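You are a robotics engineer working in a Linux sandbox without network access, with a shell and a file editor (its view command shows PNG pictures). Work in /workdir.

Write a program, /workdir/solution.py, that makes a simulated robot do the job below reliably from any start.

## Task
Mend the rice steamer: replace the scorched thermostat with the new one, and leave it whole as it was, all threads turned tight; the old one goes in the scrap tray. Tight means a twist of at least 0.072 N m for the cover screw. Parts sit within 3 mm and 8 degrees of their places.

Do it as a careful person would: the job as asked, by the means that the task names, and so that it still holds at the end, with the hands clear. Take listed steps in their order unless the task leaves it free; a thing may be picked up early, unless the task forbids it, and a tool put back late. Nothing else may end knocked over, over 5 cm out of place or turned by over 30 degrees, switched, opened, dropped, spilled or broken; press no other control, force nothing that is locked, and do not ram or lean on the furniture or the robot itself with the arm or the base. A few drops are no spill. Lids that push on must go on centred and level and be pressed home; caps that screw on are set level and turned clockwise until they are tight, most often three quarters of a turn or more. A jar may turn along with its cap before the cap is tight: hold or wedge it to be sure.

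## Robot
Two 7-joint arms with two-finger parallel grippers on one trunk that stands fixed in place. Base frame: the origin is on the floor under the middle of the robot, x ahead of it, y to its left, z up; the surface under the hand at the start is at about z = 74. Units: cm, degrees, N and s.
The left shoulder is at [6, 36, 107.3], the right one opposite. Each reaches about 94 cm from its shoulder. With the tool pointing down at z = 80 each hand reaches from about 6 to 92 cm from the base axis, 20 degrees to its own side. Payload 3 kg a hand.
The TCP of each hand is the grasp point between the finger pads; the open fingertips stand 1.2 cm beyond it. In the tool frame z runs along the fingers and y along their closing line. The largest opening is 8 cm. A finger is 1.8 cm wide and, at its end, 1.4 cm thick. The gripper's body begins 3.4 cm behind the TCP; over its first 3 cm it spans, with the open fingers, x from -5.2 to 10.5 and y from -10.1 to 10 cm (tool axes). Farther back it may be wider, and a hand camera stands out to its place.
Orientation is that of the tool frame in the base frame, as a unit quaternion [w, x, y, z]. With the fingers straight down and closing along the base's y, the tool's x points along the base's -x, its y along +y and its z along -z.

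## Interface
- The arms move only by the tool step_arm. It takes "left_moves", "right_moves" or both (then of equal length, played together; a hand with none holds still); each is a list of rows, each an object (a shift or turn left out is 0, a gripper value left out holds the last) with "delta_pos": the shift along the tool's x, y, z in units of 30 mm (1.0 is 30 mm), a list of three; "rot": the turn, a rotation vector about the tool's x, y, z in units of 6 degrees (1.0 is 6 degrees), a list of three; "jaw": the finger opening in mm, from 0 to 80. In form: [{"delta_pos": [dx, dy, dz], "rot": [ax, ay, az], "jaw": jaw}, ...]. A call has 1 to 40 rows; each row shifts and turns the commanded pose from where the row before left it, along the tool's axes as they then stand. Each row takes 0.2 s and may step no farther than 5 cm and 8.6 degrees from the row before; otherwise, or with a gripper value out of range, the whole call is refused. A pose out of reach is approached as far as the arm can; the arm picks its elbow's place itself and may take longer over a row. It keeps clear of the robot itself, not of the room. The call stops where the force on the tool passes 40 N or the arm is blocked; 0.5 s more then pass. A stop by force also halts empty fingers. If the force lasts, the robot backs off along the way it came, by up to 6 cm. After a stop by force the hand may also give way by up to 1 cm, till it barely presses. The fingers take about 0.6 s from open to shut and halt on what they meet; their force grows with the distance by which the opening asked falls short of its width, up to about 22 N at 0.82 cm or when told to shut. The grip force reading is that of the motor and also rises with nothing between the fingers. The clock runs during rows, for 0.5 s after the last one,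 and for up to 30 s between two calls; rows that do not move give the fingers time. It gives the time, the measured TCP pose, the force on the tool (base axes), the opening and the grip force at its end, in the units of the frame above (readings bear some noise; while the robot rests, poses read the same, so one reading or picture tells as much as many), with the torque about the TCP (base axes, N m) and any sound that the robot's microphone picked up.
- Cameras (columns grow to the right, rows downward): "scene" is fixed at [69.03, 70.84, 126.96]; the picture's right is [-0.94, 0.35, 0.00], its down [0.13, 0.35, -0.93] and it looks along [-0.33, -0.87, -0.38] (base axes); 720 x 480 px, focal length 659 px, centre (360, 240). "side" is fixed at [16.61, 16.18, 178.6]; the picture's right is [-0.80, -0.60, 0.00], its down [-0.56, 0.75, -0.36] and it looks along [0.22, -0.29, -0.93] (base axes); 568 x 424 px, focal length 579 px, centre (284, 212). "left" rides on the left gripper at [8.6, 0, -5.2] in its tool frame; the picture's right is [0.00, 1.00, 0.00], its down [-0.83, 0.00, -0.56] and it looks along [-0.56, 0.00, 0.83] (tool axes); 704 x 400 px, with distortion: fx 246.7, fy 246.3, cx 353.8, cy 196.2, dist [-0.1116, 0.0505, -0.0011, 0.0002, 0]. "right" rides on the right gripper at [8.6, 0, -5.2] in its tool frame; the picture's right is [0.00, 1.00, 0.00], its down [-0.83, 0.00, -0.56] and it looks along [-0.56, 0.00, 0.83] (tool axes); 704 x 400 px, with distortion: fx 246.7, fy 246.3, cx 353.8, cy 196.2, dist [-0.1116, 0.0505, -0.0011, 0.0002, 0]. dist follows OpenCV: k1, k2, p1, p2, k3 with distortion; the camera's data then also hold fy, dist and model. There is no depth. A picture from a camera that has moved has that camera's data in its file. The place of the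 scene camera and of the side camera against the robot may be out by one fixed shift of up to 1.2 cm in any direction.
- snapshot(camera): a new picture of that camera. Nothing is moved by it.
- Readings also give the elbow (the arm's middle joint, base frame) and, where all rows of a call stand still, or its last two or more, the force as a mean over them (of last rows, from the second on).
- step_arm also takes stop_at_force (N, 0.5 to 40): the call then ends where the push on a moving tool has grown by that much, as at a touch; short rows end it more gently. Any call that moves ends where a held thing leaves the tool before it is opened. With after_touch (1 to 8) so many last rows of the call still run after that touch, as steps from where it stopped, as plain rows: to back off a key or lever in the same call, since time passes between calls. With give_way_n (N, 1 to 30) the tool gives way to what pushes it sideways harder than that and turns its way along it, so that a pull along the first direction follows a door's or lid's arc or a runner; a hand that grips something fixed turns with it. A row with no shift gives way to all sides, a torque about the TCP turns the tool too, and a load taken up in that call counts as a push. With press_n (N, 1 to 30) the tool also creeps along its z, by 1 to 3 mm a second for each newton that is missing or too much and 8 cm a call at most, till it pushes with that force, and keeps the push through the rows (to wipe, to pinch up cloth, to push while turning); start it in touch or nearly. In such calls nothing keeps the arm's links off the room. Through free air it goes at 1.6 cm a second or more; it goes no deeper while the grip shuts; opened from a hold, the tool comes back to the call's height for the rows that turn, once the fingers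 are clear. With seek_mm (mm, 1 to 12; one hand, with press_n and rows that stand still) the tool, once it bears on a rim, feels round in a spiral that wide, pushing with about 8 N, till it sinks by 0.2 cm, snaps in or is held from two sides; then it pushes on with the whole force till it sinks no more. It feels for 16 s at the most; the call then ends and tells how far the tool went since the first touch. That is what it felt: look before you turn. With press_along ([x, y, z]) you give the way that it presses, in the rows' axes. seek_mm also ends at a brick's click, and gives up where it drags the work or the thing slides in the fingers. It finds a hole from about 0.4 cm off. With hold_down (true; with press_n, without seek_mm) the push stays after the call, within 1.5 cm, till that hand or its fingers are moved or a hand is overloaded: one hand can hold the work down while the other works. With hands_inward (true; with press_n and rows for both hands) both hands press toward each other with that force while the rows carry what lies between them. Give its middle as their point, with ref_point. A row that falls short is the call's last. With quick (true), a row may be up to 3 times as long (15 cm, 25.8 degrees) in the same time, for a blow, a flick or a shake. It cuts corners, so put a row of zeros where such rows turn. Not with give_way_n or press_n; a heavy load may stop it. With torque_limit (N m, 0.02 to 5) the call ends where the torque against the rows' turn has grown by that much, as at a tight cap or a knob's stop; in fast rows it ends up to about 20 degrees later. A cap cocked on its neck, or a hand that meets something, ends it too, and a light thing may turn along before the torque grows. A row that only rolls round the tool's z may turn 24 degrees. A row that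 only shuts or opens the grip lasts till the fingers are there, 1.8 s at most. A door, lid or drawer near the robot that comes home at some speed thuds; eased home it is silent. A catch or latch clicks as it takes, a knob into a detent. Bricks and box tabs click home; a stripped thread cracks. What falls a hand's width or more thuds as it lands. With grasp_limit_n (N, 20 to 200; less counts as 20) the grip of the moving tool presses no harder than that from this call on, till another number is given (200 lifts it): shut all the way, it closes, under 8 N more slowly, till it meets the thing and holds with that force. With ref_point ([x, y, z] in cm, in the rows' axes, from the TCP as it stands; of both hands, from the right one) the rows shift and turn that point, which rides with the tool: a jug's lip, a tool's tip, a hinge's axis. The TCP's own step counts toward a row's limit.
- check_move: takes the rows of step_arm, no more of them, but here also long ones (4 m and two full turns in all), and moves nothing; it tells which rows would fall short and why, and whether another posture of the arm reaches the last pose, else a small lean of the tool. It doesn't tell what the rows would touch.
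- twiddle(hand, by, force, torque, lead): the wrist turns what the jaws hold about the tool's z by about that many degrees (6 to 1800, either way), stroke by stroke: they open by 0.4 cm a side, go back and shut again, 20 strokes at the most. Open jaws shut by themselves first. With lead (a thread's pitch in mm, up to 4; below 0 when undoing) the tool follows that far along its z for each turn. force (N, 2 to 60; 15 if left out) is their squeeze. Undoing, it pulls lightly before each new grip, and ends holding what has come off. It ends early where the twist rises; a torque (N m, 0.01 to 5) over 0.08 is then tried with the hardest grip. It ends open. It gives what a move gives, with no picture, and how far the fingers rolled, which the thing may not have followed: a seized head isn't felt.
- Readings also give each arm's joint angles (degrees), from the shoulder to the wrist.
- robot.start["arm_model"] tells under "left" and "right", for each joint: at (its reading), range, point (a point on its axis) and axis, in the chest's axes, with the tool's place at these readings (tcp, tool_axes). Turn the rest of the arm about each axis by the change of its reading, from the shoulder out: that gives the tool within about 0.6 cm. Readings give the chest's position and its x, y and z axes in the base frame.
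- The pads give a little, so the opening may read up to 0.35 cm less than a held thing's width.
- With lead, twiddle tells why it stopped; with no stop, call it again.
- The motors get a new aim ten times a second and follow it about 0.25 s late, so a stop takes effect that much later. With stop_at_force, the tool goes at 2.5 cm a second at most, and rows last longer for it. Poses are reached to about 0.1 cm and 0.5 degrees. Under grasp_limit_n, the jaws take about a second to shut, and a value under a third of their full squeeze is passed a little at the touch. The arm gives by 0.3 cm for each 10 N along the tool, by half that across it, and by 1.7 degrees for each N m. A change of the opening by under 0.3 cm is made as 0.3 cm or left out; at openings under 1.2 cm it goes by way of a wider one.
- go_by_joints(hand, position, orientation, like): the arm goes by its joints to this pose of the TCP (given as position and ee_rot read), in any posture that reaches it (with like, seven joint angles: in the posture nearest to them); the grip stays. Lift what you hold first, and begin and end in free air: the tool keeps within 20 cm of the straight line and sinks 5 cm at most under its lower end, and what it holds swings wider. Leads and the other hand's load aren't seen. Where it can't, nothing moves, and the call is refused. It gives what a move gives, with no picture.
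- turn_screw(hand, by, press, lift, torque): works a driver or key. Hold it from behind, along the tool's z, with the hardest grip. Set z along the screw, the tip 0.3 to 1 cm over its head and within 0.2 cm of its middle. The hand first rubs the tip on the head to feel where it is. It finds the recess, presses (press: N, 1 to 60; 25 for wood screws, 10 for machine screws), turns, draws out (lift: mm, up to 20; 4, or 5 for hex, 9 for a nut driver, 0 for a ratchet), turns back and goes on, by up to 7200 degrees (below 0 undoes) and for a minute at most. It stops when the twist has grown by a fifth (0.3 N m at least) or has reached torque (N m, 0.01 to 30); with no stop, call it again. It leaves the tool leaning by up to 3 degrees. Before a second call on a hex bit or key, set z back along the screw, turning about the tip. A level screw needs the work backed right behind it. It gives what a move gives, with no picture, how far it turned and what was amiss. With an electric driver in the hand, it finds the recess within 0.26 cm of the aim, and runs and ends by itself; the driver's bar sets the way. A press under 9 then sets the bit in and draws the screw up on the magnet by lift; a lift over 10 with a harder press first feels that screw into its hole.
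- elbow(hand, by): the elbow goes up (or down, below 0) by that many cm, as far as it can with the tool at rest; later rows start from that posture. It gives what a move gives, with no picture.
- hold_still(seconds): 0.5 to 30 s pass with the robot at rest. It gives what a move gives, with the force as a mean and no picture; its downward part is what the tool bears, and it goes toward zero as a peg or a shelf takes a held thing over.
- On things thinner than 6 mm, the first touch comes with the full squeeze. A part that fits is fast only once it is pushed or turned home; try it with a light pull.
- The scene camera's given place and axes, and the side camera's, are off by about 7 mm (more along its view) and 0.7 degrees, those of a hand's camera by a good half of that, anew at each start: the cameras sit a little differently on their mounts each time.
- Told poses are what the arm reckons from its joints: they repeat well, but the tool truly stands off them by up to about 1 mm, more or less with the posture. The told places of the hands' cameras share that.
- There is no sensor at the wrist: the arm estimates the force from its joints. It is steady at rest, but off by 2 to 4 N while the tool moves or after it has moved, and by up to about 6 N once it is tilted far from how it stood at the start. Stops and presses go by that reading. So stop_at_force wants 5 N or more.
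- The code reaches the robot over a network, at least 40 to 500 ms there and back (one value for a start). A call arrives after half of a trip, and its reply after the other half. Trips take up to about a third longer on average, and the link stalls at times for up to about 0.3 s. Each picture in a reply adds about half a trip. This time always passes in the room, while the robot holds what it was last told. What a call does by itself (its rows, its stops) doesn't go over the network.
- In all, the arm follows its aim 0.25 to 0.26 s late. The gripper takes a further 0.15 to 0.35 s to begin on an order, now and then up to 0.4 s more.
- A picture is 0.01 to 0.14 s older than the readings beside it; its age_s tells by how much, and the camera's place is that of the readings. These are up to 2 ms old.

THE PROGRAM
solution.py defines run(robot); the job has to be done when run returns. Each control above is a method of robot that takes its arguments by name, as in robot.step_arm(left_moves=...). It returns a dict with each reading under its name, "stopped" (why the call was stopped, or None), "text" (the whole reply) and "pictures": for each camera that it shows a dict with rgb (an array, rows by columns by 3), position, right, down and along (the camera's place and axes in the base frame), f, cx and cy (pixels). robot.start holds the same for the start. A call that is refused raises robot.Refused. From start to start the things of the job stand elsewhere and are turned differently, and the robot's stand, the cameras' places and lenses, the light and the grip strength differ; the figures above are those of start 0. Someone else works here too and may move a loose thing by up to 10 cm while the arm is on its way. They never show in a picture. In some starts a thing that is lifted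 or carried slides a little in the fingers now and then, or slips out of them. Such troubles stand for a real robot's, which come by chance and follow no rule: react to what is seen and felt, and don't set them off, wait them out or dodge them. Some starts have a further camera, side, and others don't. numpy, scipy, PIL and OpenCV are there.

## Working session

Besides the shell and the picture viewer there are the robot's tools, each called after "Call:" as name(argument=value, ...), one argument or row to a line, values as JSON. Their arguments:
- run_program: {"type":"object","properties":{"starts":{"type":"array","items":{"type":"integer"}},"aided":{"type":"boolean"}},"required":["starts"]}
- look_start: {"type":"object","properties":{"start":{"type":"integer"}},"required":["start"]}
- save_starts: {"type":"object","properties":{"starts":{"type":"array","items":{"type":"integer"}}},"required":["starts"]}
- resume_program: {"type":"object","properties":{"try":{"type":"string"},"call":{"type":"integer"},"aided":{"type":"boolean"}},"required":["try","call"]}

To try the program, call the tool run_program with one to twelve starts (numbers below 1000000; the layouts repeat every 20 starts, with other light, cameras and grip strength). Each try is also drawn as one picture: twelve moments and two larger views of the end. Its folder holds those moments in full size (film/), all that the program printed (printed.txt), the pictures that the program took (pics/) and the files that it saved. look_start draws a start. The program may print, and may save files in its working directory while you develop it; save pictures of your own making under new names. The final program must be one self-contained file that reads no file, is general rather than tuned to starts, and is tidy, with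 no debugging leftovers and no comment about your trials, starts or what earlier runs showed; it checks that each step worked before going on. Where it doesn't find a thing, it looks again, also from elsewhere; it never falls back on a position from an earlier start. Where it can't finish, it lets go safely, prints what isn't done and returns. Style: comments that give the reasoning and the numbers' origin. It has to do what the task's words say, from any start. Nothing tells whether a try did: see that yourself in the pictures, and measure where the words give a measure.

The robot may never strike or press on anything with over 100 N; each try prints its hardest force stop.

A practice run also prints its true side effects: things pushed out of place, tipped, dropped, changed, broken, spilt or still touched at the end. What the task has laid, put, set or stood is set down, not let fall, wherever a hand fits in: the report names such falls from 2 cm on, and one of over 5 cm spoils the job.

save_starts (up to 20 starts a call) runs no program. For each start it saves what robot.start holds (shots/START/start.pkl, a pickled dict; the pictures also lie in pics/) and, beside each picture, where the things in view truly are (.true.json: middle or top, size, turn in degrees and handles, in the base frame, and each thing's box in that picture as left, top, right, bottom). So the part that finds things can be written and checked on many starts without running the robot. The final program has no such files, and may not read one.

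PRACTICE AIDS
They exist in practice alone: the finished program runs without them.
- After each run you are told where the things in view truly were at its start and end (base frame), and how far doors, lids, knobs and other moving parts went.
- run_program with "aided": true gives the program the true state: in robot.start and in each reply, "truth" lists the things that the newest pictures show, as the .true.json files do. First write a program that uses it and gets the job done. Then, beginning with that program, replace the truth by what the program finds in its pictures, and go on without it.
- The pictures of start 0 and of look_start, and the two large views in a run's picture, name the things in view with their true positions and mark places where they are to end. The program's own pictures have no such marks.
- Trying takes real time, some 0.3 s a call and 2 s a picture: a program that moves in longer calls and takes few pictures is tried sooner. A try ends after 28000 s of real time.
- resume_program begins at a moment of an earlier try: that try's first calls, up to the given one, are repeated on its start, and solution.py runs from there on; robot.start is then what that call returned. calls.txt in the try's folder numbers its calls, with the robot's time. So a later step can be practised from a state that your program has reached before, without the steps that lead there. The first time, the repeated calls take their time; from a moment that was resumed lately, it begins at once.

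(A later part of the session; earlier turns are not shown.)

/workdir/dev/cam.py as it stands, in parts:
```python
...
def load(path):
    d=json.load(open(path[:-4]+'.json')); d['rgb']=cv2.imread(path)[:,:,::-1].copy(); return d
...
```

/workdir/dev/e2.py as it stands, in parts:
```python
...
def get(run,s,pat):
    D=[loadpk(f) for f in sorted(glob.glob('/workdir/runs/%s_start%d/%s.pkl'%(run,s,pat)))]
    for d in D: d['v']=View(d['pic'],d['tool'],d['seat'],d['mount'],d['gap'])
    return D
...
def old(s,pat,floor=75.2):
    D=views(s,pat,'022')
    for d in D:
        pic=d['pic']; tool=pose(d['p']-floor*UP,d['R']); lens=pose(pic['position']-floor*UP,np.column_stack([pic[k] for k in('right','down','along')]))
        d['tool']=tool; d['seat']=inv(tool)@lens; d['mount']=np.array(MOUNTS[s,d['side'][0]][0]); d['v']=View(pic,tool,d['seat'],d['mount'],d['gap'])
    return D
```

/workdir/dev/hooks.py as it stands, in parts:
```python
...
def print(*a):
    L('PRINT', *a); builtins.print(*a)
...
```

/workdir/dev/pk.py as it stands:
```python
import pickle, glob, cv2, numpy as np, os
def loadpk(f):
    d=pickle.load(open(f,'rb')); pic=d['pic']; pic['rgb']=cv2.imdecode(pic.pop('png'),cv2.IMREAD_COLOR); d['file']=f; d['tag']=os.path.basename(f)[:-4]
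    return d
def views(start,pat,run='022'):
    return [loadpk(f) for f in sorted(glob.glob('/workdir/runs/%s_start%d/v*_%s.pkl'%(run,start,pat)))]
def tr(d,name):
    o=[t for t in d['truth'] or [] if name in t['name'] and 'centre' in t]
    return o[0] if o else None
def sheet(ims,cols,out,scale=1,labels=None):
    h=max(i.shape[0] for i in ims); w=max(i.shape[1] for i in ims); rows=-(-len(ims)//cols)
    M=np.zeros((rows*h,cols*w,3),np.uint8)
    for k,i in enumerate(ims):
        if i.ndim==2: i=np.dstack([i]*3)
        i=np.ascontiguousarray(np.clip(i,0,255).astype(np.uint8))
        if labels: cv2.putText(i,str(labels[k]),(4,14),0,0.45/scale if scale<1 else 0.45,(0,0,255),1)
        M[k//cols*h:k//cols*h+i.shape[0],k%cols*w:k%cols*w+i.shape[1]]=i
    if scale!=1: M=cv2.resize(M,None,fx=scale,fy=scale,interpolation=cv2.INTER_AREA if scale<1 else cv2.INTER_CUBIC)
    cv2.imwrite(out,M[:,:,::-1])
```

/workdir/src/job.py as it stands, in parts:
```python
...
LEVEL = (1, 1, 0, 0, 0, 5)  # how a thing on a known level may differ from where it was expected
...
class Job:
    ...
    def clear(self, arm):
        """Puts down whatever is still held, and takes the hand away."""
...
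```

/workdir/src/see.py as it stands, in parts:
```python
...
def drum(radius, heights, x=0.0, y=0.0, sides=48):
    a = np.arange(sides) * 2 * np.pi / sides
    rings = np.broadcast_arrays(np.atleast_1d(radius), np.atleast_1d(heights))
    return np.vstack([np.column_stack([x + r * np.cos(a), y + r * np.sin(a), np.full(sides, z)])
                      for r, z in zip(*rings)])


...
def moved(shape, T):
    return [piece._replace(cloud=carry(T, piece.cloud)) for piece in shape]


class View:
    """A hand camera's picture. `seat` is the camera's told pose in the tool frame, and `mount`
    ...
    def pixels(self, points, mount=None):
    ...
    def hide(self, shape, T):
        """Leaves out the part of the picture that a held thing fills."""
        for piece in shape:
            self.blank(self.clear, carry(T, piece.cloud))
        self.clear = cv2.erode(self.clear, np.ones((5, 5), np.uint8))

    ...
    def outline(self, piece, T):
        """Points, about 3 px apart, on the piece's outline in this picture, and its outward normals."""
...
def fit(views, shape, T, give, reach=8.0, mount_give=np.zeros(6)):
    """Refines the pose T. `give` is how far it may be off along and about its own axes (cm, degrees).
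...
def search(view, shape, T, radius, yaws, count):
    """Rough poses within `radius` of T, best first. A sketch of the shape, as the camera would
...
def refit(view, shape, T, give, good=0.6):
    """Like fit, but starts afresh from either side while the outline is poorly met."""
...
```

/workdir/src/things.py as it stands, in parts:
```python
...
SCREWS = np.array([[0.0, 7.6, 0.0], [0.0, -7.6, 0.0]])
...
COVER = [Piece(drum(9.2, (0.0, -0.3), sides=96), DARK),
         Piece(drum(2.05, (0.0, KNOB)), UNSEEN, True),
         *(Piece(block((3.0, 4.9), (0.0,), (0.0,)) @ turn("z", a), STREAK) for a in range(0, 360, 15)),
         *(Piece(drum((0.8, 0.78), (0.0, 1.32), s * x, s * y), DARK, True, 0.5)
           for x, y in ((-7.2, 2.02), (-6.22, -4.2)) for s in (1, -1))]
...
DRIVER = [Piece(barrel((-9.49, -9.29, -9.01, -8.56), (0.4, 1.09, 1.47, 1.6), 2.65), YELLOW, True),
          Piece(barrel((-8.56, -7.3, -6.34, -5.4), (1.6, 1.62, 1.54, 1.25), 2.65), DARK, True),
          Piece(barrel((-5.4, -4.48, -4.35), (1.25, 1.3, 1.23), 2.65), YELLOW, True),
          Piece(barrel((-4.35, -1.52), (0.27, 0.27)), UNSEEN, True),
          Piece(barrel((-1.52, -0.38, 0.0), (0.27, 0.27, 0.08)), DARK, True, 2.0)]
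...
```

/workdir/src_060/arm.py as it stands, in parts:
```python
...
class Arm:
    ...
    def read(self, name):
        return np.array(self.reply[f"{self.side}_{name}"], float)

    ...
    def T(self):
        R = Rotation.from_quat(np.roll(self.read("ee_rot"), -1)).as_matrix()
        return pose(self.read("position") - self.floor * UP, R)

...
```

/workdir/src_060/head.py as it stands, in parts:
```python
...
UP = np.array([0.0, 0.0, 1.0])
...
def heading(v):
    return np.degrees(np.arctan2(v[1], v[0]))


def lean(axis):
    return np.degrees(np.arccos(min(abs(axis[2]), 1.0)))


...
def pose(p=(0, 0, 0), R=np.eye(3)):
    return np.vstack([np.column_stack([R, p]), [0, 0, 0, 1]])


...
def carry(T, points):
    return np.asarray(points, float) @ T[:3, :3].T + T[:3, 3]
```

```bash
cd /workdir && cp src_060/* src/ && awk '/STEP undo/{n++} /STEP return/{exit} n>=1' runs/061_start228/log.txt | grep -E "STEP|ENTER|DEPTH|AIM|undo/stroke|gauge" | sed -E 's/ F \[[^]]*\]//; s/J\[.*E\[[^]]*\]//; s/screw \[5[0-9.]+, [0-9.]+, 95[^;]*//; s/cover yaw.*//' | awk '/AIM/{a=$0; next} {if(a!=""){sub(/^ *[0-9]+ +/,"",a); sub(/screw \[[^]]*\]/,"",a); print $0, a; a=""} else print}' | cut -c1-210 | tail -75
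```

```text
  282     l undo/stroke n23 [52.82 21.06 22.64] y59.3 Tz -0.01 gap 3.1   screw [52.8, 21.1, 90.2] y157.0 t0 ; screw [52.8, 5.9, 89.9] y-90.0 t0 ; 
  282   DEPTH was 0.30 now 0.35
  287     l undo/stroke n15 [52.84 21.03 23.24] y146.4 Tz 0.08 gap 3.1     
  292   ENTER was 0.35 now 0.36 AIM tip [-0.23  0.08  7.39]  shift [-0.15  0.  ] 
  297     l undo/stroke n23 [52.74 21.04 22.71] y59.3 Tz 0.08 gap 3.1   screw [52.8, 21.1, 90.2] y67.0 t0 ; screw [52.8, 5.9, 89.9] y-90.0 t0 ; 
  297   DEPTH was 0.35 now 0.42
  302     l undo/stroke n15 [52.69 21.1  23.33] y146.4 Tz 0.28 gap 3.1     
  306   ENTER was 0.42 now 0.55 AIM tip [-0.21  0.08  7.39]  shift [-0.15  0.  ] 
  312     l undo/stroke n23 [52.9  21.03 22.75] y59.1 Tz -0.01 gap 3.1   screw [52.8, 21.1, 90.3] y-24.0 t0 ; screw [52.8, 5.9, 89.9] y-90.0 t0 ; 
  312   DEPTH was 0.42 now 0.46
  316     l undo/stroke n15 [52.84 21.06 23.53] y146.2 Tz 0.02 gap 3.1     
  321   ENTER was 0.46 now 0.55 AIM tip [-0.21  0.07  7.39]  shift [-0.15  0.  ] 
  329     l undo/stroke n23 [52.8  21.12 22.78] y59.3 Tz 0.07 gap 3.1   screw [52.8, 21.1, 90.3] y-114.0 t0 ; screw [52.8, 5.9, 89.9] y-90.0 t0 ; 
  329   DEPTH was 0.46 now 0.49
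  334     l undo/stroke n15 [52.74 21.13 23.5 ] y146.2 Tz 0.18 gap 3.1     
  338   ENTER was 0.49 now 0.51 AIM tip [-0.21  0.06  7.39]  shift [-0.15  0.  ] 
  344     l undo/stroke n23 [52.8  21.02 22.78] y59.1 Tz 0.15 gap 3.1   screw [52.8, 21.1, 90.3] y160.0 t0 ; screw [52.8, 5.9, 89.9] y-90.0 t0 ; 
  344   DEPTH was 0.49 now 0.49
  345 STEP undo [array([ 0. , -7.6,  0. ])] floors 75.21 75.27
  347     l begin_screw/gauge_driver/travel n6 [52.77 21.08 27.  ] y0.1 Tz 0.06 gap 3.1     
  348     l gauge_driver/travel/move n4 [49.92 27.56 27.07] y-0.0 Tz 0.1 gap 3.1     
  348    LOOK v038_l_undo_gauge_driver drift 0.036
  348    FIT undo/begin_screw/gauge_driver [49.94 27.5  27.07] y-179.9 l1.0 q 0.89 d [-0.04 -0.03 -0.  ] [ 0.28 -0.35 -0.  ] 
  350     l begin_screw/gauge_driver/travel n4 [49.93 27.55 27.07] y-0.0 Tz 0.11 gap 3.1     
  352     l gauge_driver/travel/move n8 [52.59  7.19 26.98] y-0.0 Tz 0.22 gap 3.1     
  354     l gauge_driver/travel/move n3 [52.58  7.31 23.71] y-0.0 Tz 0.15 gap 3.1     
  356     l begin_screw/gauge_driver/touch n15 [52.62  7.26 22.26] y-0.0 Tz -0.07 gap 3.1    STOP in row 1 the force on the tool changed by as much as was asked; the commanded  
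  358     l begin_screw/gauge_driver/touch n8 [52.63  7.25 22.26] y-0.0 Tz 0.01 gap 3.1    STOP in row 3 the force on the tool changed by as much as was asked; the commanded  
  358    FIT undo/begin_screw/gauge_driver [50.11 27.61 19.71] y55.9 l89.1 q 0.89 d [ 0.   -0.02  0.  ] [ 0.   -0.11  0.15] 
  359     l begin_screw/gauge_driver/move n3 [52.65  7.27 23.49] y-0.0 Tz 0.11 gap 3.1     
  360     l begin_screw/gauge_driver/move n3 [52.72  5.81 23.58] y-0.0 Tz 0.16 gap 3.1     
  364     l undo/stroke n3 [52.71  5.8  23.56] y128.3 Tz 0.14 gap 3.1     
  369   ENTER was 0.08 now 0.38 AIM tip [-0.21  0.06  7.36]  shift [0. 0.] 
  374   ENTER was 0.08 now 0.38 AIM tip [-0.23  0.07  7.36]  shift [0.2 0. ] 
  379   ENTER was 0.08 now 0.18 AIM tip [-0.25  0.05  7.36]  shift [-0.2  0. ] 
  384     l undo/stroke n23 [52.77  5.88 22.4 ] y41.1 Tz 0.06 gap 3.1   screw [52.8, 21.1, 90.3] y159.0 t0 ; screw [52.8, 5.9, 89.9] y137.0 t0 ; 
  384   DEPTH was 0.08 now 0.14
  389     l undo/stroke n15 [52.76  5.88 23.01] y128.4 Tz 0.01 gap 3.1     
  394   ENTER was 0.14 now 0.43 AIM tip [-0.23  0.04  7.36]  shift [-0.1  0. ] 
  399   ENTER was 0.14 now 0.42 AIM tip [-0.22  0.05  7.36]  shift [0.2 0. ] 
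  404   ENTER was 0.14 now 0.29 AIM tip [-0.24  0.06  7.36]  shift [-0.2  0. ] 
  409     l undo/stroke n23 [52.83  5.78 22.46] y41.5 Tz 0.13 gap 3.1   screw [52.8, 21.1, 90.3] y159.0 t0 ; screw [52.8, 5.9, 90.0] y48.0 t0 ; 
  409   DEPTH was 0.14 now 0.20
  414     l undo/stroke n15 [52.82  5.8  23.11] y128.4 Tz 0.17 gap 3.1     
  418   ENTER was 0.20 now 0.34 AIM tip [-0.25  0.03  7.36]  shift [-0.15  0.  ] 
  424     l undo/stroke n23 [52.83  5.83 22.5 ] y41.2 Tz 0.17 gap 3.1   screw [52.8, 21.1, 90.3] y159.0 t0 ; screw [52.8, 5.9, 90.1] y-43.0 t0 ; 
  424   DEPTH was 0.20 now 0.24
  429     l undo/stroke n15 [52.84  5.87 23.1 ] y128.3 Tz 0.07 gap 3.1     
  433   ENTER was 0.24 now 0.41 AIM tip [-0.19  0.06  7.36]  shift [-0.15  0.  ] 
  438     l undo/stroke n23 [52.94  5.83 22.55] y41.1 Tz 0.28 gap 3.1   screw [52.8, 21.1, 90.3] y159.0 t0 ; screw [52.8, 5.9, 90.1] y-132.0 t0 ; 
  438   DEPTH was 0.24 now 0.29
  443     l undo/stroke n15 [52.91  5.83 23.2 ] y128.6 Tz 0.17 gap 3.1     
  448   ENTER was 0.29 now 0.39 AIM tip [-0.15  0.03  7.36]  shift [-0.15  0.  ] 
  453     l undo/stroke n23 [52.86  5.8  22.62] y41.5 Tz 0.01 gap 3.1   screw [52.8, 21.1, 90.3] y159.0 t0 ; screw [52.8, 5.9, 90.2] y139.0 t0 ; 
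  453   DEPTH was 0.29 now 0.36
  458     l undo/stroke n15 [52.84  5.86 23.24] y128.3 Tz 0.01 gap 3.1     
  461   ENTER was 0.36 now 0.64 AIM tip [-0.24  0.02  7.36]  shift [-0.15  0.  ] 
  467   ENTER was 0.36 now 0.66 AIM tip [-0.2   0.03  7.36]  shift [0.2 0. ] 
  471   ENTER was 0.36 now 0.50 AIM tip [-0.2   0.04  7.36]  shift [-0.2  0. ] 
  477     l undo/stroke n23 [52.86  5.81 22.68] y41.5 Tz 0.19 gap 3.1   screw [52.8, 21.1, 90.3] y159.0 t0 ; screw [52.8, 5.9, 90.2] y49.0 t0 ; 
  477   DEPTH was 0.36 now 0.42
  482     l undo/stroke n15 [52.8   5.85 23.41] y128.3 Tz 0.08 gap 3.1     
  485   ENTER was 0.42 now 0.54 AIM tip [-0.15  0.05  7.36]  shift [-0.18  0.  ] 
  490     l undo/stroke n23 [52.84  5.77 22.72] y41.5 Tz 0.02 gap 3.1   screw [52.8, 21.1, 90.3] y159.0 t0 ; screw [52.8, 5.9, 90.3] y-42.0 t0 ; 
  490   DEPTH was 0.42 now 0.46
  495     l undo/stroke n15 [52.88  5.85 23.43] y128.3 Tz 0.14 gap 3.1     
  499   ENTER was 0.46 now 0.77 AIM tip [-0.25  0.02  7.36]  shift [-0.18  0.  ] 
  505   ENTER was 0.46 now 0.75 AIM tip [-0.14  0.05  7.36]  shift [0.2 0. ] 
  511   ENTER was 0.46 now 0.59 AIM tip [-0.19  0.04  7.36]  shift [-0.2  0. ] 
  516     l undo/stroke n23 [52.88  5.81 22.76] y41.8 Tz 0.2 gap 3.1   screw [52.8, 21.1, 90.3] y159.0 t0 ; screw [52.9, 5.9, 90.3] y-132.0 t0 ; 
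  516   DEPTH was 0.46 now 0.50
  521     l undo/stroke n15 [52.79  5.88 23.42] y128.8 Tz 0.15 gap 3.1     
  526   ENTER was 0.50 now 0.63 AIM tip [-0.17  0.05  7.36]  shift [-0.19  0.  ] 
  531     l undo/stroke n23 [52.89  5.77 22.77] y42.3 Tz -0.01 gap 3.1   screw [52.8, 21.1, 90.3] y159.0 t0 ; screw [52.9, 5.8, 90.3] y143.0 t0 ; 
  531   DEPTH was 0.50 now 0.51
```

```bash
cd /workdir && cat > dev/t_aim.py <<'EOF'
exec(open('/workdir/dev/e2.py').read())
def aim(d):
    v=d['v']; T,held,_=fit([v],DRIVER,v.tool@d['hold'],(0,0.1,0.1,0,1,1),5.0)
    import copy; v2=copy.copy(v); v2.clear=v.clear.copy(); v2.hide(DRIVER,T)
    C,seen=refit(v2,COVER,d['things']['cover'],LEVEL); return T,held,C,seen
if __name__=='__main__':
    D=get(sys.argv[1],int(sys.argv[2]),'v*set_tip'); ims=[]
    for k in map(int,sys.argv[3:]):
        d=D[k]; v=d['v']; T,held,C,seen=aim(d); S=10
        sc=min((carry(C,s) for s in SCREWS),key=lambda p:norm(p-T[:3,3]))
        c=v.pixels(sc+0.3*UP)+[0,12]
        im=cv2.resize(np.clip(d['pic']['rgb'],0,255).astype(np.uint8),None,fx=S,fy=S,interpolation=cv2.INTER_CUBIC)
        def dots(P,col):
            for a in v.pixels(P): cv2.circle(im,tuple(np.round((a+0.5)*S-0.5).astype(int)),2,col,-1)
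        z=tr(d,'cover screw'); zs=[t['centre'] for t in d['truth'] if 'cover screw' in t['name']]; z=min(zs,key=lambda p:norm(np.array(p[:2])-sc[:2]))[2]-89.9
        dots(sc+drum(0.43,0.3+z,sides=20),(255,0,0)); dots((sc+(0.38+z)*UP)[None],(255,0,0))
        for p in DRIVER[2:]: dots(carry(T,v.outline(p,T)[0]),(0,255,0))
        ims.append(cv2.getRectSubPix(im,(400,640),(float(round(c[0]*S)),float(round(c[1]*S)))))
        print(k,'held %.2f seen %.2f'%(held,seen),'tip',carry(inv(v.tool),T[:3,3]),'screw',sc,'z',round(z,1),'yaw %.1f'%heading(C[:3,0]),'mount',d['mount'])
    cv2.imwrite('/tmp/aim.png',np.hstack(ims)[...,::-1])
EOF
python3 dev/t_aim.py 061 228 0 13 16 22
```

```text
0 held 0.74 seen 0.85 tip [-0.17  0.13  7.39] screw [52.87 21.13 14.9 ] z 0.0 yaw 0.1 mount [ 0.44  0.14 -0.54 -0.4  -0.24 -0.52]
13 held 0.85 seen 0.86 tip [-0.21  0.06  7.36] screw [52.92  5.89 14.9 ] z 0.0 yaw 0.5 mount [ 0.44  0.14 -0.54 -0.4  -0.24 -0.52]
16 held 0.82 seen 0.84 tip [-0.23  0.04  7.36] screw [52.99  5.89 14.9 ] z 0.0 yaw 0.7 mount [ 0.44  0.14 -0.54 -0.4  -0.24 -0.52]
22 held 0.76 seen 0.86 tip [-0.24  0.02  7.36] screw [53.01  5.87 14.9 ] z 0.3 yaw 0.7 mount [ 0.44  0.14 -0.54 -0.4  -0.24 -0.52]
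```

View /tmp/aim.png

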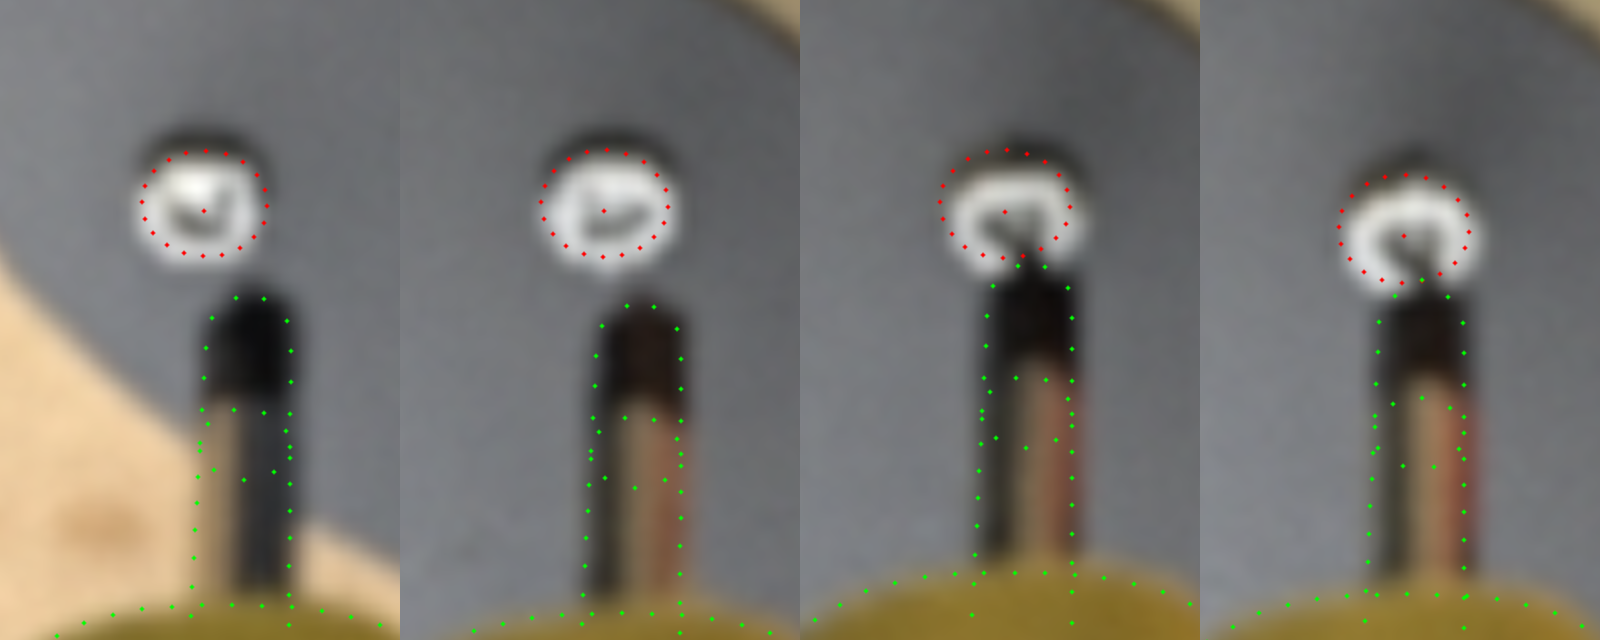

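```bash
cd /workdir && cat > dev/t_enter.py <<'EOF'
import glob,re,sys,numpy as np
rows=[]
for f in sorted(sum([glob.glob('/workdir/runs/%s_start*/log.txt'%r) for r in sys.argv[1:]],[])):
    cur=None
    for l in open(f):
        if ' STEP ' in l:
            m=re.search(r'STEP (undo|tighten) .*?(-?7\.6)',l)
            cur=dict(f=f.split('/')[-2],k=m.group(1)[:4]+m.group(2)[0],tries=[],strokes=0,depth=[]) if m else None
            if cur: rows.append(cur)
        elif cur is None: continue
        elif 'AIM' in l: sh=np.array(re.search(r'shift \[([^]]*)\]',l).group(1).split(),float)
        elif 'ENTER' in l:
            a,b=map(float,re.search(r'was (\S+) now (\S+)',l).groups()); cur['tries'].append((sh,a,b))
        elif 'DEPTH' in l: cur['strokes']+=1; cur['depth'].append(float(l.split()[-1]))
import collections
print(len(rows),'screw jobs; misses hist',sorted(collections.Counter(sum(b>=a+0.2 for s,a,b in r['tries']) for r in rows).items()))
for r in rows:
    miss=sum(b>=a+0.2 for s,a,b in r['tries'])
    if miss>=6: print(r['f'],r['k'],'strokes',r['strokes'],'misses',miss,' '.join('%s%.2f,%.2f'%('+' if b<a+0.2 else 'x',*s) for s,a,b in r['tries'] if b<a+0.2)[:150])
first=[r['tries'][0][2] for r in rows if r['k'].startswith('undo') and r['tries']]
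print('first-enter levels',np.histogram(first,np.arange(-0.1,0.55,0.05))[0])
ent=[b-a for r in rows for s,a,b in r['tries']]
print('enter-level diffs',dict(zip(np.arange(-0.5,0.5,0.05).round(2),np.histogram(ent,np.arange(-0.5,0.55,0.05))[0])))
print('low enters',[(r['f'],r['k'],a,b) for r in rows for s,a,b in r['tries'] if b<0.07][:20])
print('end depth tighten',np.histogram([r['depth'][-1] for r in rows if r['k'].startswith('tigh') and r['depth']],np.arange(-0.05,0.3,0.025))[0])
print('first depth undo',np.histogram([r['depth'][0] for r in rows if r['k'].startswith('undo') and r['depth']],np.arange(-0.05,0.3,0.025))[0])
EOF
python3 dev/t_enter.py 041 049 055 056 059 061 | sed 's/np.float64//g; s/np.int64//g' | cut -c1-420
```

```text
256 screw jobs; misses hist [(0, 158), (1, 15), (2, 27), (3, 19), (4, 10), (5, 8), (6, 3), (7, 2), (8, 9), (9, 1), (10, 1), (11, 1), (13, 1), (19, 1)]
041_start167 tigh7 strokes 9 misses 8 +0.05,0.09 +0.20,0.00 +0.10,0.17 +0.11,0.11 +0.11,0.11 +0.11,0.11 +0.11,0.11 +0.11,0.11
049_start179 undo- strokes 15 misses 9 +-0.20,0.00 +-0.10,0.00 +-0.20,0.00 +-0.15,0.00 +-0.15,0.00 +-0.15,0.00 +-0.10,0.17 +-0.12,0.09 +-0.12,0.09 +-0.12,0.09 +-0.12,0.09 +-0.12,0.09 +-0.12
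049_start179 tigh7 strokes 8 misses 8 +0.10,0.17 +0.05,0.09 +-0.20,0.00 +-0.07,0.04 +-0.07,0.04 +0.10,0.17 +0.01,0.11 +0.01,0.11
055_start186 undo- strokes 9 misses 8 +0.00,0.00 +0.00,0.00 +0.00,0.00 +0.00,0.00 +-0.20,0.00 +-0.20,0.00 +-0.15,0.00 +-0.20,0.00 +-0.20,0.00
055_start187 undo- strokes 3 misses 11 +0.10,0.17 +0.10,0.17 +-0.10,0.17
055_start188 tigh7 strokes 9 misses 19 +-0.10,0.17 +-0.05,0.09 +-0.05,0.09 +-0.05,0.09 +-0.05,0.09 +-0.05,0.09 +-0.05,0.09
055_start191 undo- strokes 9 misses 10 +0.00,0.00 +0.10,0.17 +0.05,0.09 +0.05,0.09 +-0.20,0.00 +-0.07,0.04 +-0.20,0.00 +-0.14,0.02 +0.10,0.17
055_start192 undo- strokes 9 misses 8 +0.00,0.00 +0.00,0.00 +0.00,0.00 +0.10,0.17 +-0.10,0.17 +-0.02,0.13 +-0.02,0.13 +-0.02,0.13 +-0.02,0.13
055_start192 tigh7 strokes 8 misses 6 +0.20,0.00 +0.10,0.00 +0.10,0.00 +0.20,0.00 +0.15,0.00 +0.20,0.00 +0.18,0.00 +0.10,0.17
056_start198 undo- strokes 9 misses 8 +0.00,0.00 +0.10,0.17 +-0.10,0.17 +-0.02,0.13 +-0.02,0.13 +-0.02,0.13 +-0.02,0.13 +-0.02,0.13 +-0.02,0.13
056_start200 undo7 strokes 9 misses 8 +0.20,0.00 +0.10,0.00 +0.10,-0.17 +0.10,-0.09 +0.10,-0.09 +0.20,0.00 +0.15,-0.04 +0.15,-0.04 +0.15,-0.04
056_start204 undo- strokes 9 misses 7 +0.00,0.00 +-0.20,0.00 +-0.10,0.00 +-0.10,0.00 +-0.10,0.17 +-0.10,0.09 +-0.10,0.09 +-0.10,0.09 +-0.10,0.09
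056_start206 undo7 strokes 9 misses 8 +0.00,0.00 +0.00,0.00 +0.00,0.00 +0.10,0.17 +0.05,0.09 +-0.10,0.17 +-0.02,0.13 +-0.02,0.13 +-0.02,0.13
056_start206 undo- strokes 9 misses 8 +0.10,0.17 +-0.10,0.17 +-0.02,0.13 +-0.02,0.13 +-0.02,0.13 +-0.02,0.13 +-0.02,0.13 +-0.02,0.13 +-0.02,0.13
059_start212 undo- strokes 9 misses 7 +-0.20,0.00 +-0.10,0.00 +-0.10,0.00 +-0.10,0.00 +-0.10,0.00 +-0.10,0.00 +-0.10,0.17 +-0.10,0.09 +-0.10,0.09
059_start213 undo- strokes 9 misses 13 +-0.20,0.00 +-0.20,0.00 +-0.20,0.00 +-0.20,0.00 +-0.10,0.17 +-0.14,0.09 +-0.14,0.09 +-0.14,0.09 +-0.14,0.09
061_start228 undo- strokes 9 misses 8 +-0.20,0.00 +-0.20,0.00 +-0.15,0.00 +-0.15,0.00 +-0.15,0.00 +-0.20,0.00 +-0.18,0.00 +-0.20,0.00 +-0.19,0.00
061_start233 undo- strokes 9 misses 6 +0.00,0.00 +0.20,0.00 +0.10,0.00 +0.10,0.00 +0.10,0.17 +0.10,0.09 +0.10,0.09 +-0.20,0.00 +-0.05,0.04
061_start238 tigh7 strokes 8 misses 6 +0.10,0.17 +0.10,0.17 +0.08,0.13 +0.08,0.13 +0.08,0.13 +0.08,0.13 +0.08,0.13 +0.08,0.13
first-enter levels [ 0  0  0  0  1 95 23  3  0  4  8  0]
enter-level diffs {(-0.5): (0), (-0.45): (0), (-0.4): (1), (-0.35): (0), (-0.3): (0), (-0.25): (2), (-0.2): (1), (-0.15): (0), (-0.1): (7), (-0.05): (512), (-0.0): (763), (0.05): (144), (0.1): (543), (0.15): (212), (0.2): (60), (0.25): (138), (0.3): (174), (0.35): (2), (0.4): (0), (0.45): (0)}
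low enters [('041_start153', 'tigh7', 0.05, 0.04), ('041_start165', 'tigh7', 0.06, 0.06), ('041_start168', 'tigh-', 0.04, 0.05), ('041_start171', 'tigh-', 0.06, 0.01), ('049_start172', 'tigh7', 0.04, 0.02), ('049_start172', 'tigh-', 0.07, 0.05), ('049_start178', 'tigh7', 0.04, 0.04), ('049_start179', 'tigh7', 0.03, 0.02), ('049_start179', 'tigh7', -0.04, -0.08), ('049_start179', 'tigh-', 0.04, -0.02), ('049_start179'
end depth tighten [ 4  3  9 10 29 43 12  0  0  0  0  0  0]
first depth undo [ 0  0  0  0  0  3 27 75 24  5  0  0  0]
```

```bash
cd /workdir && python3 - <<'EOF'
L=[l.split() for l in open('runs/060_start228/calls.txt')]
prev=0;o=''
for n,t,_,k in L:
    n=int(n);t=float(t);d=t-prev;prev=t
    if n<236: continue
    if k=='snapshot': o+=' [%d]'%n
    elif d>2.4: o+=' %.1f'%d
print(o)
EOF
ls runs/060_start228/pics | grep png | tail -3; grep -n snapshot runs/060_start228/calls.txt | sed -n '1p;$p'; grep -h -E "undo/stroke" runs/0{41,49,55,56,59,61}_start*/log.txt | grep -c STOP;  grep -c -E "undo/stroke.*STOP" runs/0{41,49,55,56,59,61}_start*/log.txt | grep -v ":0" | tr '\n' ' '
```

```text
 [238] 5.2 3.6 [245] [250] [255] 5.2 3.7 [262] 5.2 3.6 [269] [274] 7.7 3.6 [281] [286] [290] [295] [300] [305] [310] [315] 5.2 3.6 [322] [326] 7.3 3.7 [333] [338] [343] [348] [353] [358] [363] [368] 5.3 3.7 [375] [380] 8.5 3.7 [387] [392] [397] [402] [407] [412] [416] [421] 5.3 3.6 [428] [433] 5.2 3.6 [440] [445] [450] [455] [460] [465] 3.4 [469] 2.5 2.6 [474] 3.1 3.1 3.9 [493] [496] 3.0 3.0 [509] 3.2 2.7 2.5 [523] [524] 3.0 2.9 3.0 [534] [539] [544] [549] [554] [559] [564] [569] 5.2 3.6 [576] [581] [586] [591] 6.1 3.6 [597] [602] 5.3 3.6 [609] 5.6 3.6 [616] 5.2 3.7 [623] 8.3 3.6 [630] 3.5 [634] [635] 2.6 2.8 [645] 5.7 3.7 [652] 5.3 3.6 [658] 6.4 3.6 [665] 8.1 3.7 [672] 6.9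 3.7 [679] 5.6 3.7 [686] 5.2 3.6 [693] 6.4 3.6 [700] 5.4 3.6 [707] 3.5 [711] 2.6 [716] 3.1 3.0 3.7 [736] [739] 2.9 2.5 3.0 [750] 3.1 2.7 2.5 [764] [765] 2.8 2.8 [775] [780] [785] [790] [795] [800] [805] [810] 5.6 3.6 [817] [822] [827] [832] [837] [842] [847] [852] 5.6 3.7 [859] [864] [869] [874] [879] [884] [889] [894] 3.2 [901] [908] [915] 3.3 2.6 [921] 3.2 3.0 3.7 2.4 3.1
971_left.png
978_left.png
984_right.png
5:5 8.1 s snapshot
921:921 1458.8 s snapshot
7
runs/049_start178/log.txt:1 runs/049_start179/log.txt:1 runs/055_start184/log.txt:1 runs/055_start195/log.txt:1 runs/056_start197/log.txt:1 runs/061_start234/log.txt:2 
```

```bash
cd /workdir && cat > dev/t_228.py <<'EOF'
exec(open('/workdir/dev/e2.py').read())
import json,copy
d0=get('061',228,'v*set_tip')[13]; seat,mount,floor=d0['seat'],d0['mount'],d0['floor']; hold=d0['hold']; C=d0['things']['cover']
ims=[]
for f in sorted(glob.glob('/workdir/runs/060_start228/pics/*_left.json')):
    n=int(f.split('/')[-1][:3])
    if n<222: continue
    pic=json.load(open(f)); pic={k:(np.array(v) if isinstance(v,list) else v) for k,v in pic.items()}; pic['rgb']=cv2.imread(f[:-4]+'png')[...,::-1]
    tool=pose(pic['position']-floor*UP,np.column_stack([pic[k] for k in('right','down','along')]))@inv(seat)
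    if lean(tool[:3,2])>20: print(n,'hand over'); continue
    v=View(pic,tool,seat,mount,3.1)
    T,q=refit(v,moved(DRIVER,hold),tool,(0.3,0.1,0.15,1,5,0),0.9); T=T@hold; h=inv(tool)@T
    v2=copy.copy(v); v2.clear=v.clear.copy(); v2.hide(DRIVER,T); C,seen=refit(v2,COVER,C,LEVEL)
    tip=carry(inv(C),T[:3,3])-SCREWS[1]
    print(n,'z %.2f yaw %4.0f'%(tool[2,3],heading(-tool[:3,0])),'tip',h[:3,3],'lean %.1f q %.2f %.2f'%(lean(h[:3,0]),q,seen),'rel',tip,'cover %.1f'%heading(C[:3,0]))
    if n in map(int,sys.argv[1:]):
        c=v.pixels(carry(C,SCREWS[1])+0.3*UP)+[0,25]; im=cv2.resize(cv2.getRectSubPix(pic['rgb'].copy(),(70,110),tuple(map(float,c))),None,fx=4,fy=4,interpolation=cv2.INTER_CUBIC); cv2.putText(im,str(n),(5,20),0,0.7,(255,255,0),2); ims.append(im)
if ims: cv2.imwrite('/tmp/aim.png',np.vstack([np.hstack(ims[:6]),np.hstack(ims[6:12])])[...,::-1])
EOF
python3 dev/t_228.py 284 383 515 587 664 686 701 729 766 836 941 971 | awk '{$1=$1};1' | sed 's/\[ /[/g' | awk 'NR<=200' | cut -c1-100 | awk '$1<262 || ($1>=358 && $1<=383) || ($1>=477 && $1<=600) || ($1>=640 && $1<=841) || $1>=941'
```

```text
222 z 23.52 yaw 147 tip [-0.18 0.09 7.51] lean 1.2 q 0.76 0.86 rel [-0.15 15.17 1.11] cover 0.1
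229 z 23.54 yaw 146 tip [-0.19 0.1 7.51] lean 1.3 q 0.77 0.85 rel [-0.13 15.1 1.13] cover 0.1
238 z 27.01 yaw 0 tip [-0.2 0.1 7.41] lean 1.4 q 0.89 0.96 rel [-2.82 21.72 4.7 ] cover -0.1
239 z 27.01 yaw 0 tip [-0.2 0.1 7.41] lean 1.4 q 0.88 0.96 rel [-2.82 21.71 4.7 ] cover -0.1
250 z 23.58 yaw 129 tip [-0.16 0.1 7.35] lean 1.5 q 0.85 0.84 rel [-0.37 -0.13 1.33] cover 0.6
255 z 23.04 yaw 129 tip [-0.17 0.12 7.37] lean 1.7 q 0.80 0.86 rel [0.2 -0.04 0.77] cover 0.6
261 z 23.04 yaw 129 tip [-0.2 0.1 7.37] lean 1.5 q 0.75 0.88 rel [0.29 -0.18 0.77] cover 0.6
358 z 23.05 yaw 128 tip [-0.51 0.2 7.28] lean 3.6 q 0.80 0.90 rel [0.18 -0.22 0.88] cover 0.7
366 z 23.18 yaw 129 tip [-0.02 0.07 7.26] lean 0.6 q 0.81 0.88 rel [0.19 -0.28 1.02] cover 0.8
370 z 23.18 yaw 129 tip [-0.03 0.08 7.28] lean 0.7 q 0.83 0.86 rel [0.2 -0.13 1.01] cover 0.7
377 z 22.81 yaw 129 tip [-0.44 0.2 7.26] lean 3.5 q 0.81 0.90 rel [-0.03 0.08 0.65] cover 0.7
383 z 23.10 yaw 129 tip [-0.46 0.23 7.26] lean 3.6 q 0.83 0.87 rel [0.21 -0. 0.93] cover 0.6
477 z 23.35 yaw 129 tip [0.11 0.15 7.16] lean 1.6 q 0.77 0.86 rel [0.46 -0.52 1.29] cover 0.9
482 z 23.12 yaw 129 tip [0.09 0.16 7.1 ] lean 1.3 q 0.80 0.86 rel [0.3 -0.1 1.12] cover 0.8
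489 z 22.70 yaw 129 tip [-0.31 0.34 7.15] lean 3.3 q 0.73 0.90 rel [-0.05 -0.1 0.65] cover 0.8
494 z 22.99 yaw 128 tip [-0.53 0.44 7.09] lean 5.0 q 0.77 0.87 rel [0.23 0.14 0.99] cover 0.9
500 z 23.01 yaw 128 tip [-0.52 0.46 7.13] lean 4.9 q 0.73 0.86 rel [0.33 -0.21 0.98] cover 0.8
505 z 23.07 yaw 128 tip [-0.63 0.46 7.15] lean 5.6 q 0.79 0.87 rel [-0.38 -0.12 1.02] cover 0.8
510 z 23.03 yaw 128 tip [-0.89 0.46 7.05] lean 7.7 q 0.76 0.85 rel [0.14 0.34 1.07] cover 0.8
515 z 22.76 yaw 128 tip [-1.17 0.28 7.03] lean 8.8 q 0.70 0.88 rel [-0.24 -0.06 0.82] cover 0.9
519 z 27.07 yaw -0 tip [-1.25 0.33 7.04] lean 9.6 q 0.82 0.95 rel [-1.77 22.12 5.12] cover 0.1
561 hand over
575 z 27.16 yaw -0 tip [-0.12 0.13 7.43] lean 1.4 q 0.87 0.97 rel [-2.81 21.9 4.83] cover 0.1
576 z 27.16 yaw -0 tip [-0.2 0.1 7.41] lean 1.4 q 0.86 0.97 rel [-2.73 21.87 4.85] cover 0.1
587 z 23.69 yaw 128 tip [-0.07 0.11 7.4 ] lean 1.2 q 0.80 0.85 rel [-0.26 -0.3 1.39] cover 0.8
592 z 22.97 yaw 128 tip [-0.3 0.2 7.35] lean 2.3 q 0.81 0.89 rel [-0.02 -0.06 0.73] cover 0.9
597 z 23.03 yaw 128 tip [-0.66 0.3 7.3 ] lean 5.1 q 0.76 0.89 rel [0.14 0.25 0.82] cover 0.9
640 z 22.80 yaw 128 tip [0.11 0.11 7.3 ] lean 1.4 q 0.78 0.89 rel [0.51 -0.2 0.6 ] cover 1.0
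645 z 22.64 yaw 128 tip [0.45 0.05 7.27] lean 3.3 q 0.81 0.89 rel [0.21 -0.43 0.48] cover 1.1
652 z 22.84 yaw 127 tip [0.32 0.31 7.22] lean 3.3 q 0.78 0.88 rel [0.37 -0.15 0.71] cover 3.5
657 z 22.95 yaw 128 tip [0.51 0.26 7.23] lean 4.4 q 0.79 0.87 rel [0.27 -0.26 0.82] cover 3.5
664 z 22.85 yaw 127 tip [-0.12 0.53 7.23] lean 4.0 q 0.76 0.88 rel [-0.04 -0.59 0.71] cover 3.7
671 z 22.82 yaw 127 tip [0.11 0.53 7.18] lean 4.2 q 0.80 0.87 rel [0.09 -0.35 0.73] cover 3.8
679 z 22.85 yaw 128 tip [0.14 0.53 7.21] lean 4.4 q 0.80 0.86 rel [-0.09 -0.49 0.74] cover 3.9
686 z 22.80 yaw 127 tip [0.2 0.53 7.14] lean 4.2 q 0.81 0.88 rel [-0.01 -0.5 0.76] cover 3.9
690 z 26.97 yaw 0 tip [0.18 0.54 7.2 ] lean 4.6 q 0.90 0.93 rel [-2.03 22.63 4.87] cover 3.2
691 z 26.97 yaw 0 tip [0.2 0.55 7.2 ] lean 4.7 q 0.90 0.93 rel [-2.04 22.64 4.87] cover 3.2
701 z 23.45 yaw 127 tip [0.19 0.5 7.15] lean 4.2 q 0.84 0.87 rel [-0.13 -1.08 1.39] cover 4.0
709 z 22.71 yaw 127 tip [0.93 0.45 7.07] lean 7.9 q 0.80 0.88 rel [0.53 -1.48 0.73] cover 4.1
715 z 22.59 yaw 127 tip [0.86 -0.14 7.14] lean 6.3 q 0.81 0.90 rel [0.96 -1.12 0.55] cover 4.3
722 z 22.70 yaw 127 tip [0.93 -0.13 7.14] lean 7.0 q 0.81 0.91 rel [0.97 -1.08 0.66] cover 4.3
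729 z 22.61 yaw 128 tip [1.03 -0.11 7.13] lean 7.7 q 0.82 0.91 rel [0.98 -1.16 0.59] cover 4.2
737 z 22.69 yaw 127 tip [1.1 -0.11 7.11] lean 8.2 q 0.81 0.90 rel [1.01 -1.24 0.69] cover 4.3
744 z 22.68 yaw 127 tip [1.16 -0.1 7.09] lean 8.7 q 0.84 0.91 rel [1.06 -1.23 0.69] cover 4.3
751 z 22.55 yaw 127 tip [1.28 -0.06 7.07] lean 9.6 q 0.85 0.90 rel [1.1 -1.33 0.58] cover 4.3
759 z 22.64 yaw 128 tip [1.39 -0.03 7.05] lean 10.5 q 0.81 0.90 rel [1.17 -1.5 0.69] cover 4.3
766 z 22.60 yaw 128 tip [1.51 -0.01 7.01] lean 11.2 q 0.81 0.90 rel [1.21 -1.63 0.7 ] cover 4.2
770 z 27.16 yaw 0 tip [1.52 -0.01 7.04] lean 11.6 q 0.88 0.94 rel [-3.25 22.27 5.23] cover 3.5
810 hand over
824 z 27.19 yaw 0 tip [-0.04 0.08 7.44] lean 0.9 q 0.88 0.94 rel [-1.61 22.28 4.85] cover 3.5
825 z 27.19 yaw 0 tip [0.02 0.1 7.46] lean 2.0 q 0.87 0.94 rel [-1.67 22.3 4.83] cover 3.5
836 z 23.65 yaw 128 tip [-0.02 0.07 7.38] lean 0.6 q 0.84 0.84 rel [-0.02 -0.19 1.37] cover 4.1
841 z 23.15 yaw 128 tip [-0.16 0.13 7.41] lean 1.1 q 0.81 0.87 rel [0.01 -0.05 0.84] cover 4.1
941 z 23.26 yaw 128 tip [-0.46 0.2 7.29] lean 3.2 q 0.79 0.85 rel [0.07 0.21 1.07] cover 4.4
947 z 23.32 yaw 128 tip [-0.43 0.15 7.27] lean 2.7 q 0.81 0.88 rel [-0.03 -0.25 1.15] cover 4.5
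952 z 23.12 yaw 128 tip [-0.45 0.18 7.29] lean 2.9 q 0.80 0.87 rel [-0.05 0.18 0.94] cover 4.5
957 z 23.16 yaw 128 tip [-0.69 0.23 7.29] lean 4.7 q 0.79 0.87 rel [0.03 -0. 0.96] cover 4.5
964 z 23.68 yaw -152 tip [-0.03 0.06 7.29] lean 1.1 q 0.88 0.75 rel [0.2 0.1 1.49] cover 3.9
971 z 23.63 yaw 138 tip [-0.14 -0.02 7.24] lean 0.5 q 0.67 0.85 rel [-0.02 0.08 1.49] cover 4.3
978 z 23.64 yaw 141 tip [-0.3 -0.01 7.26] lean 1.0 q 0.67 0.85 rel [-0.03 0.04 1.48] cover 4.3
```

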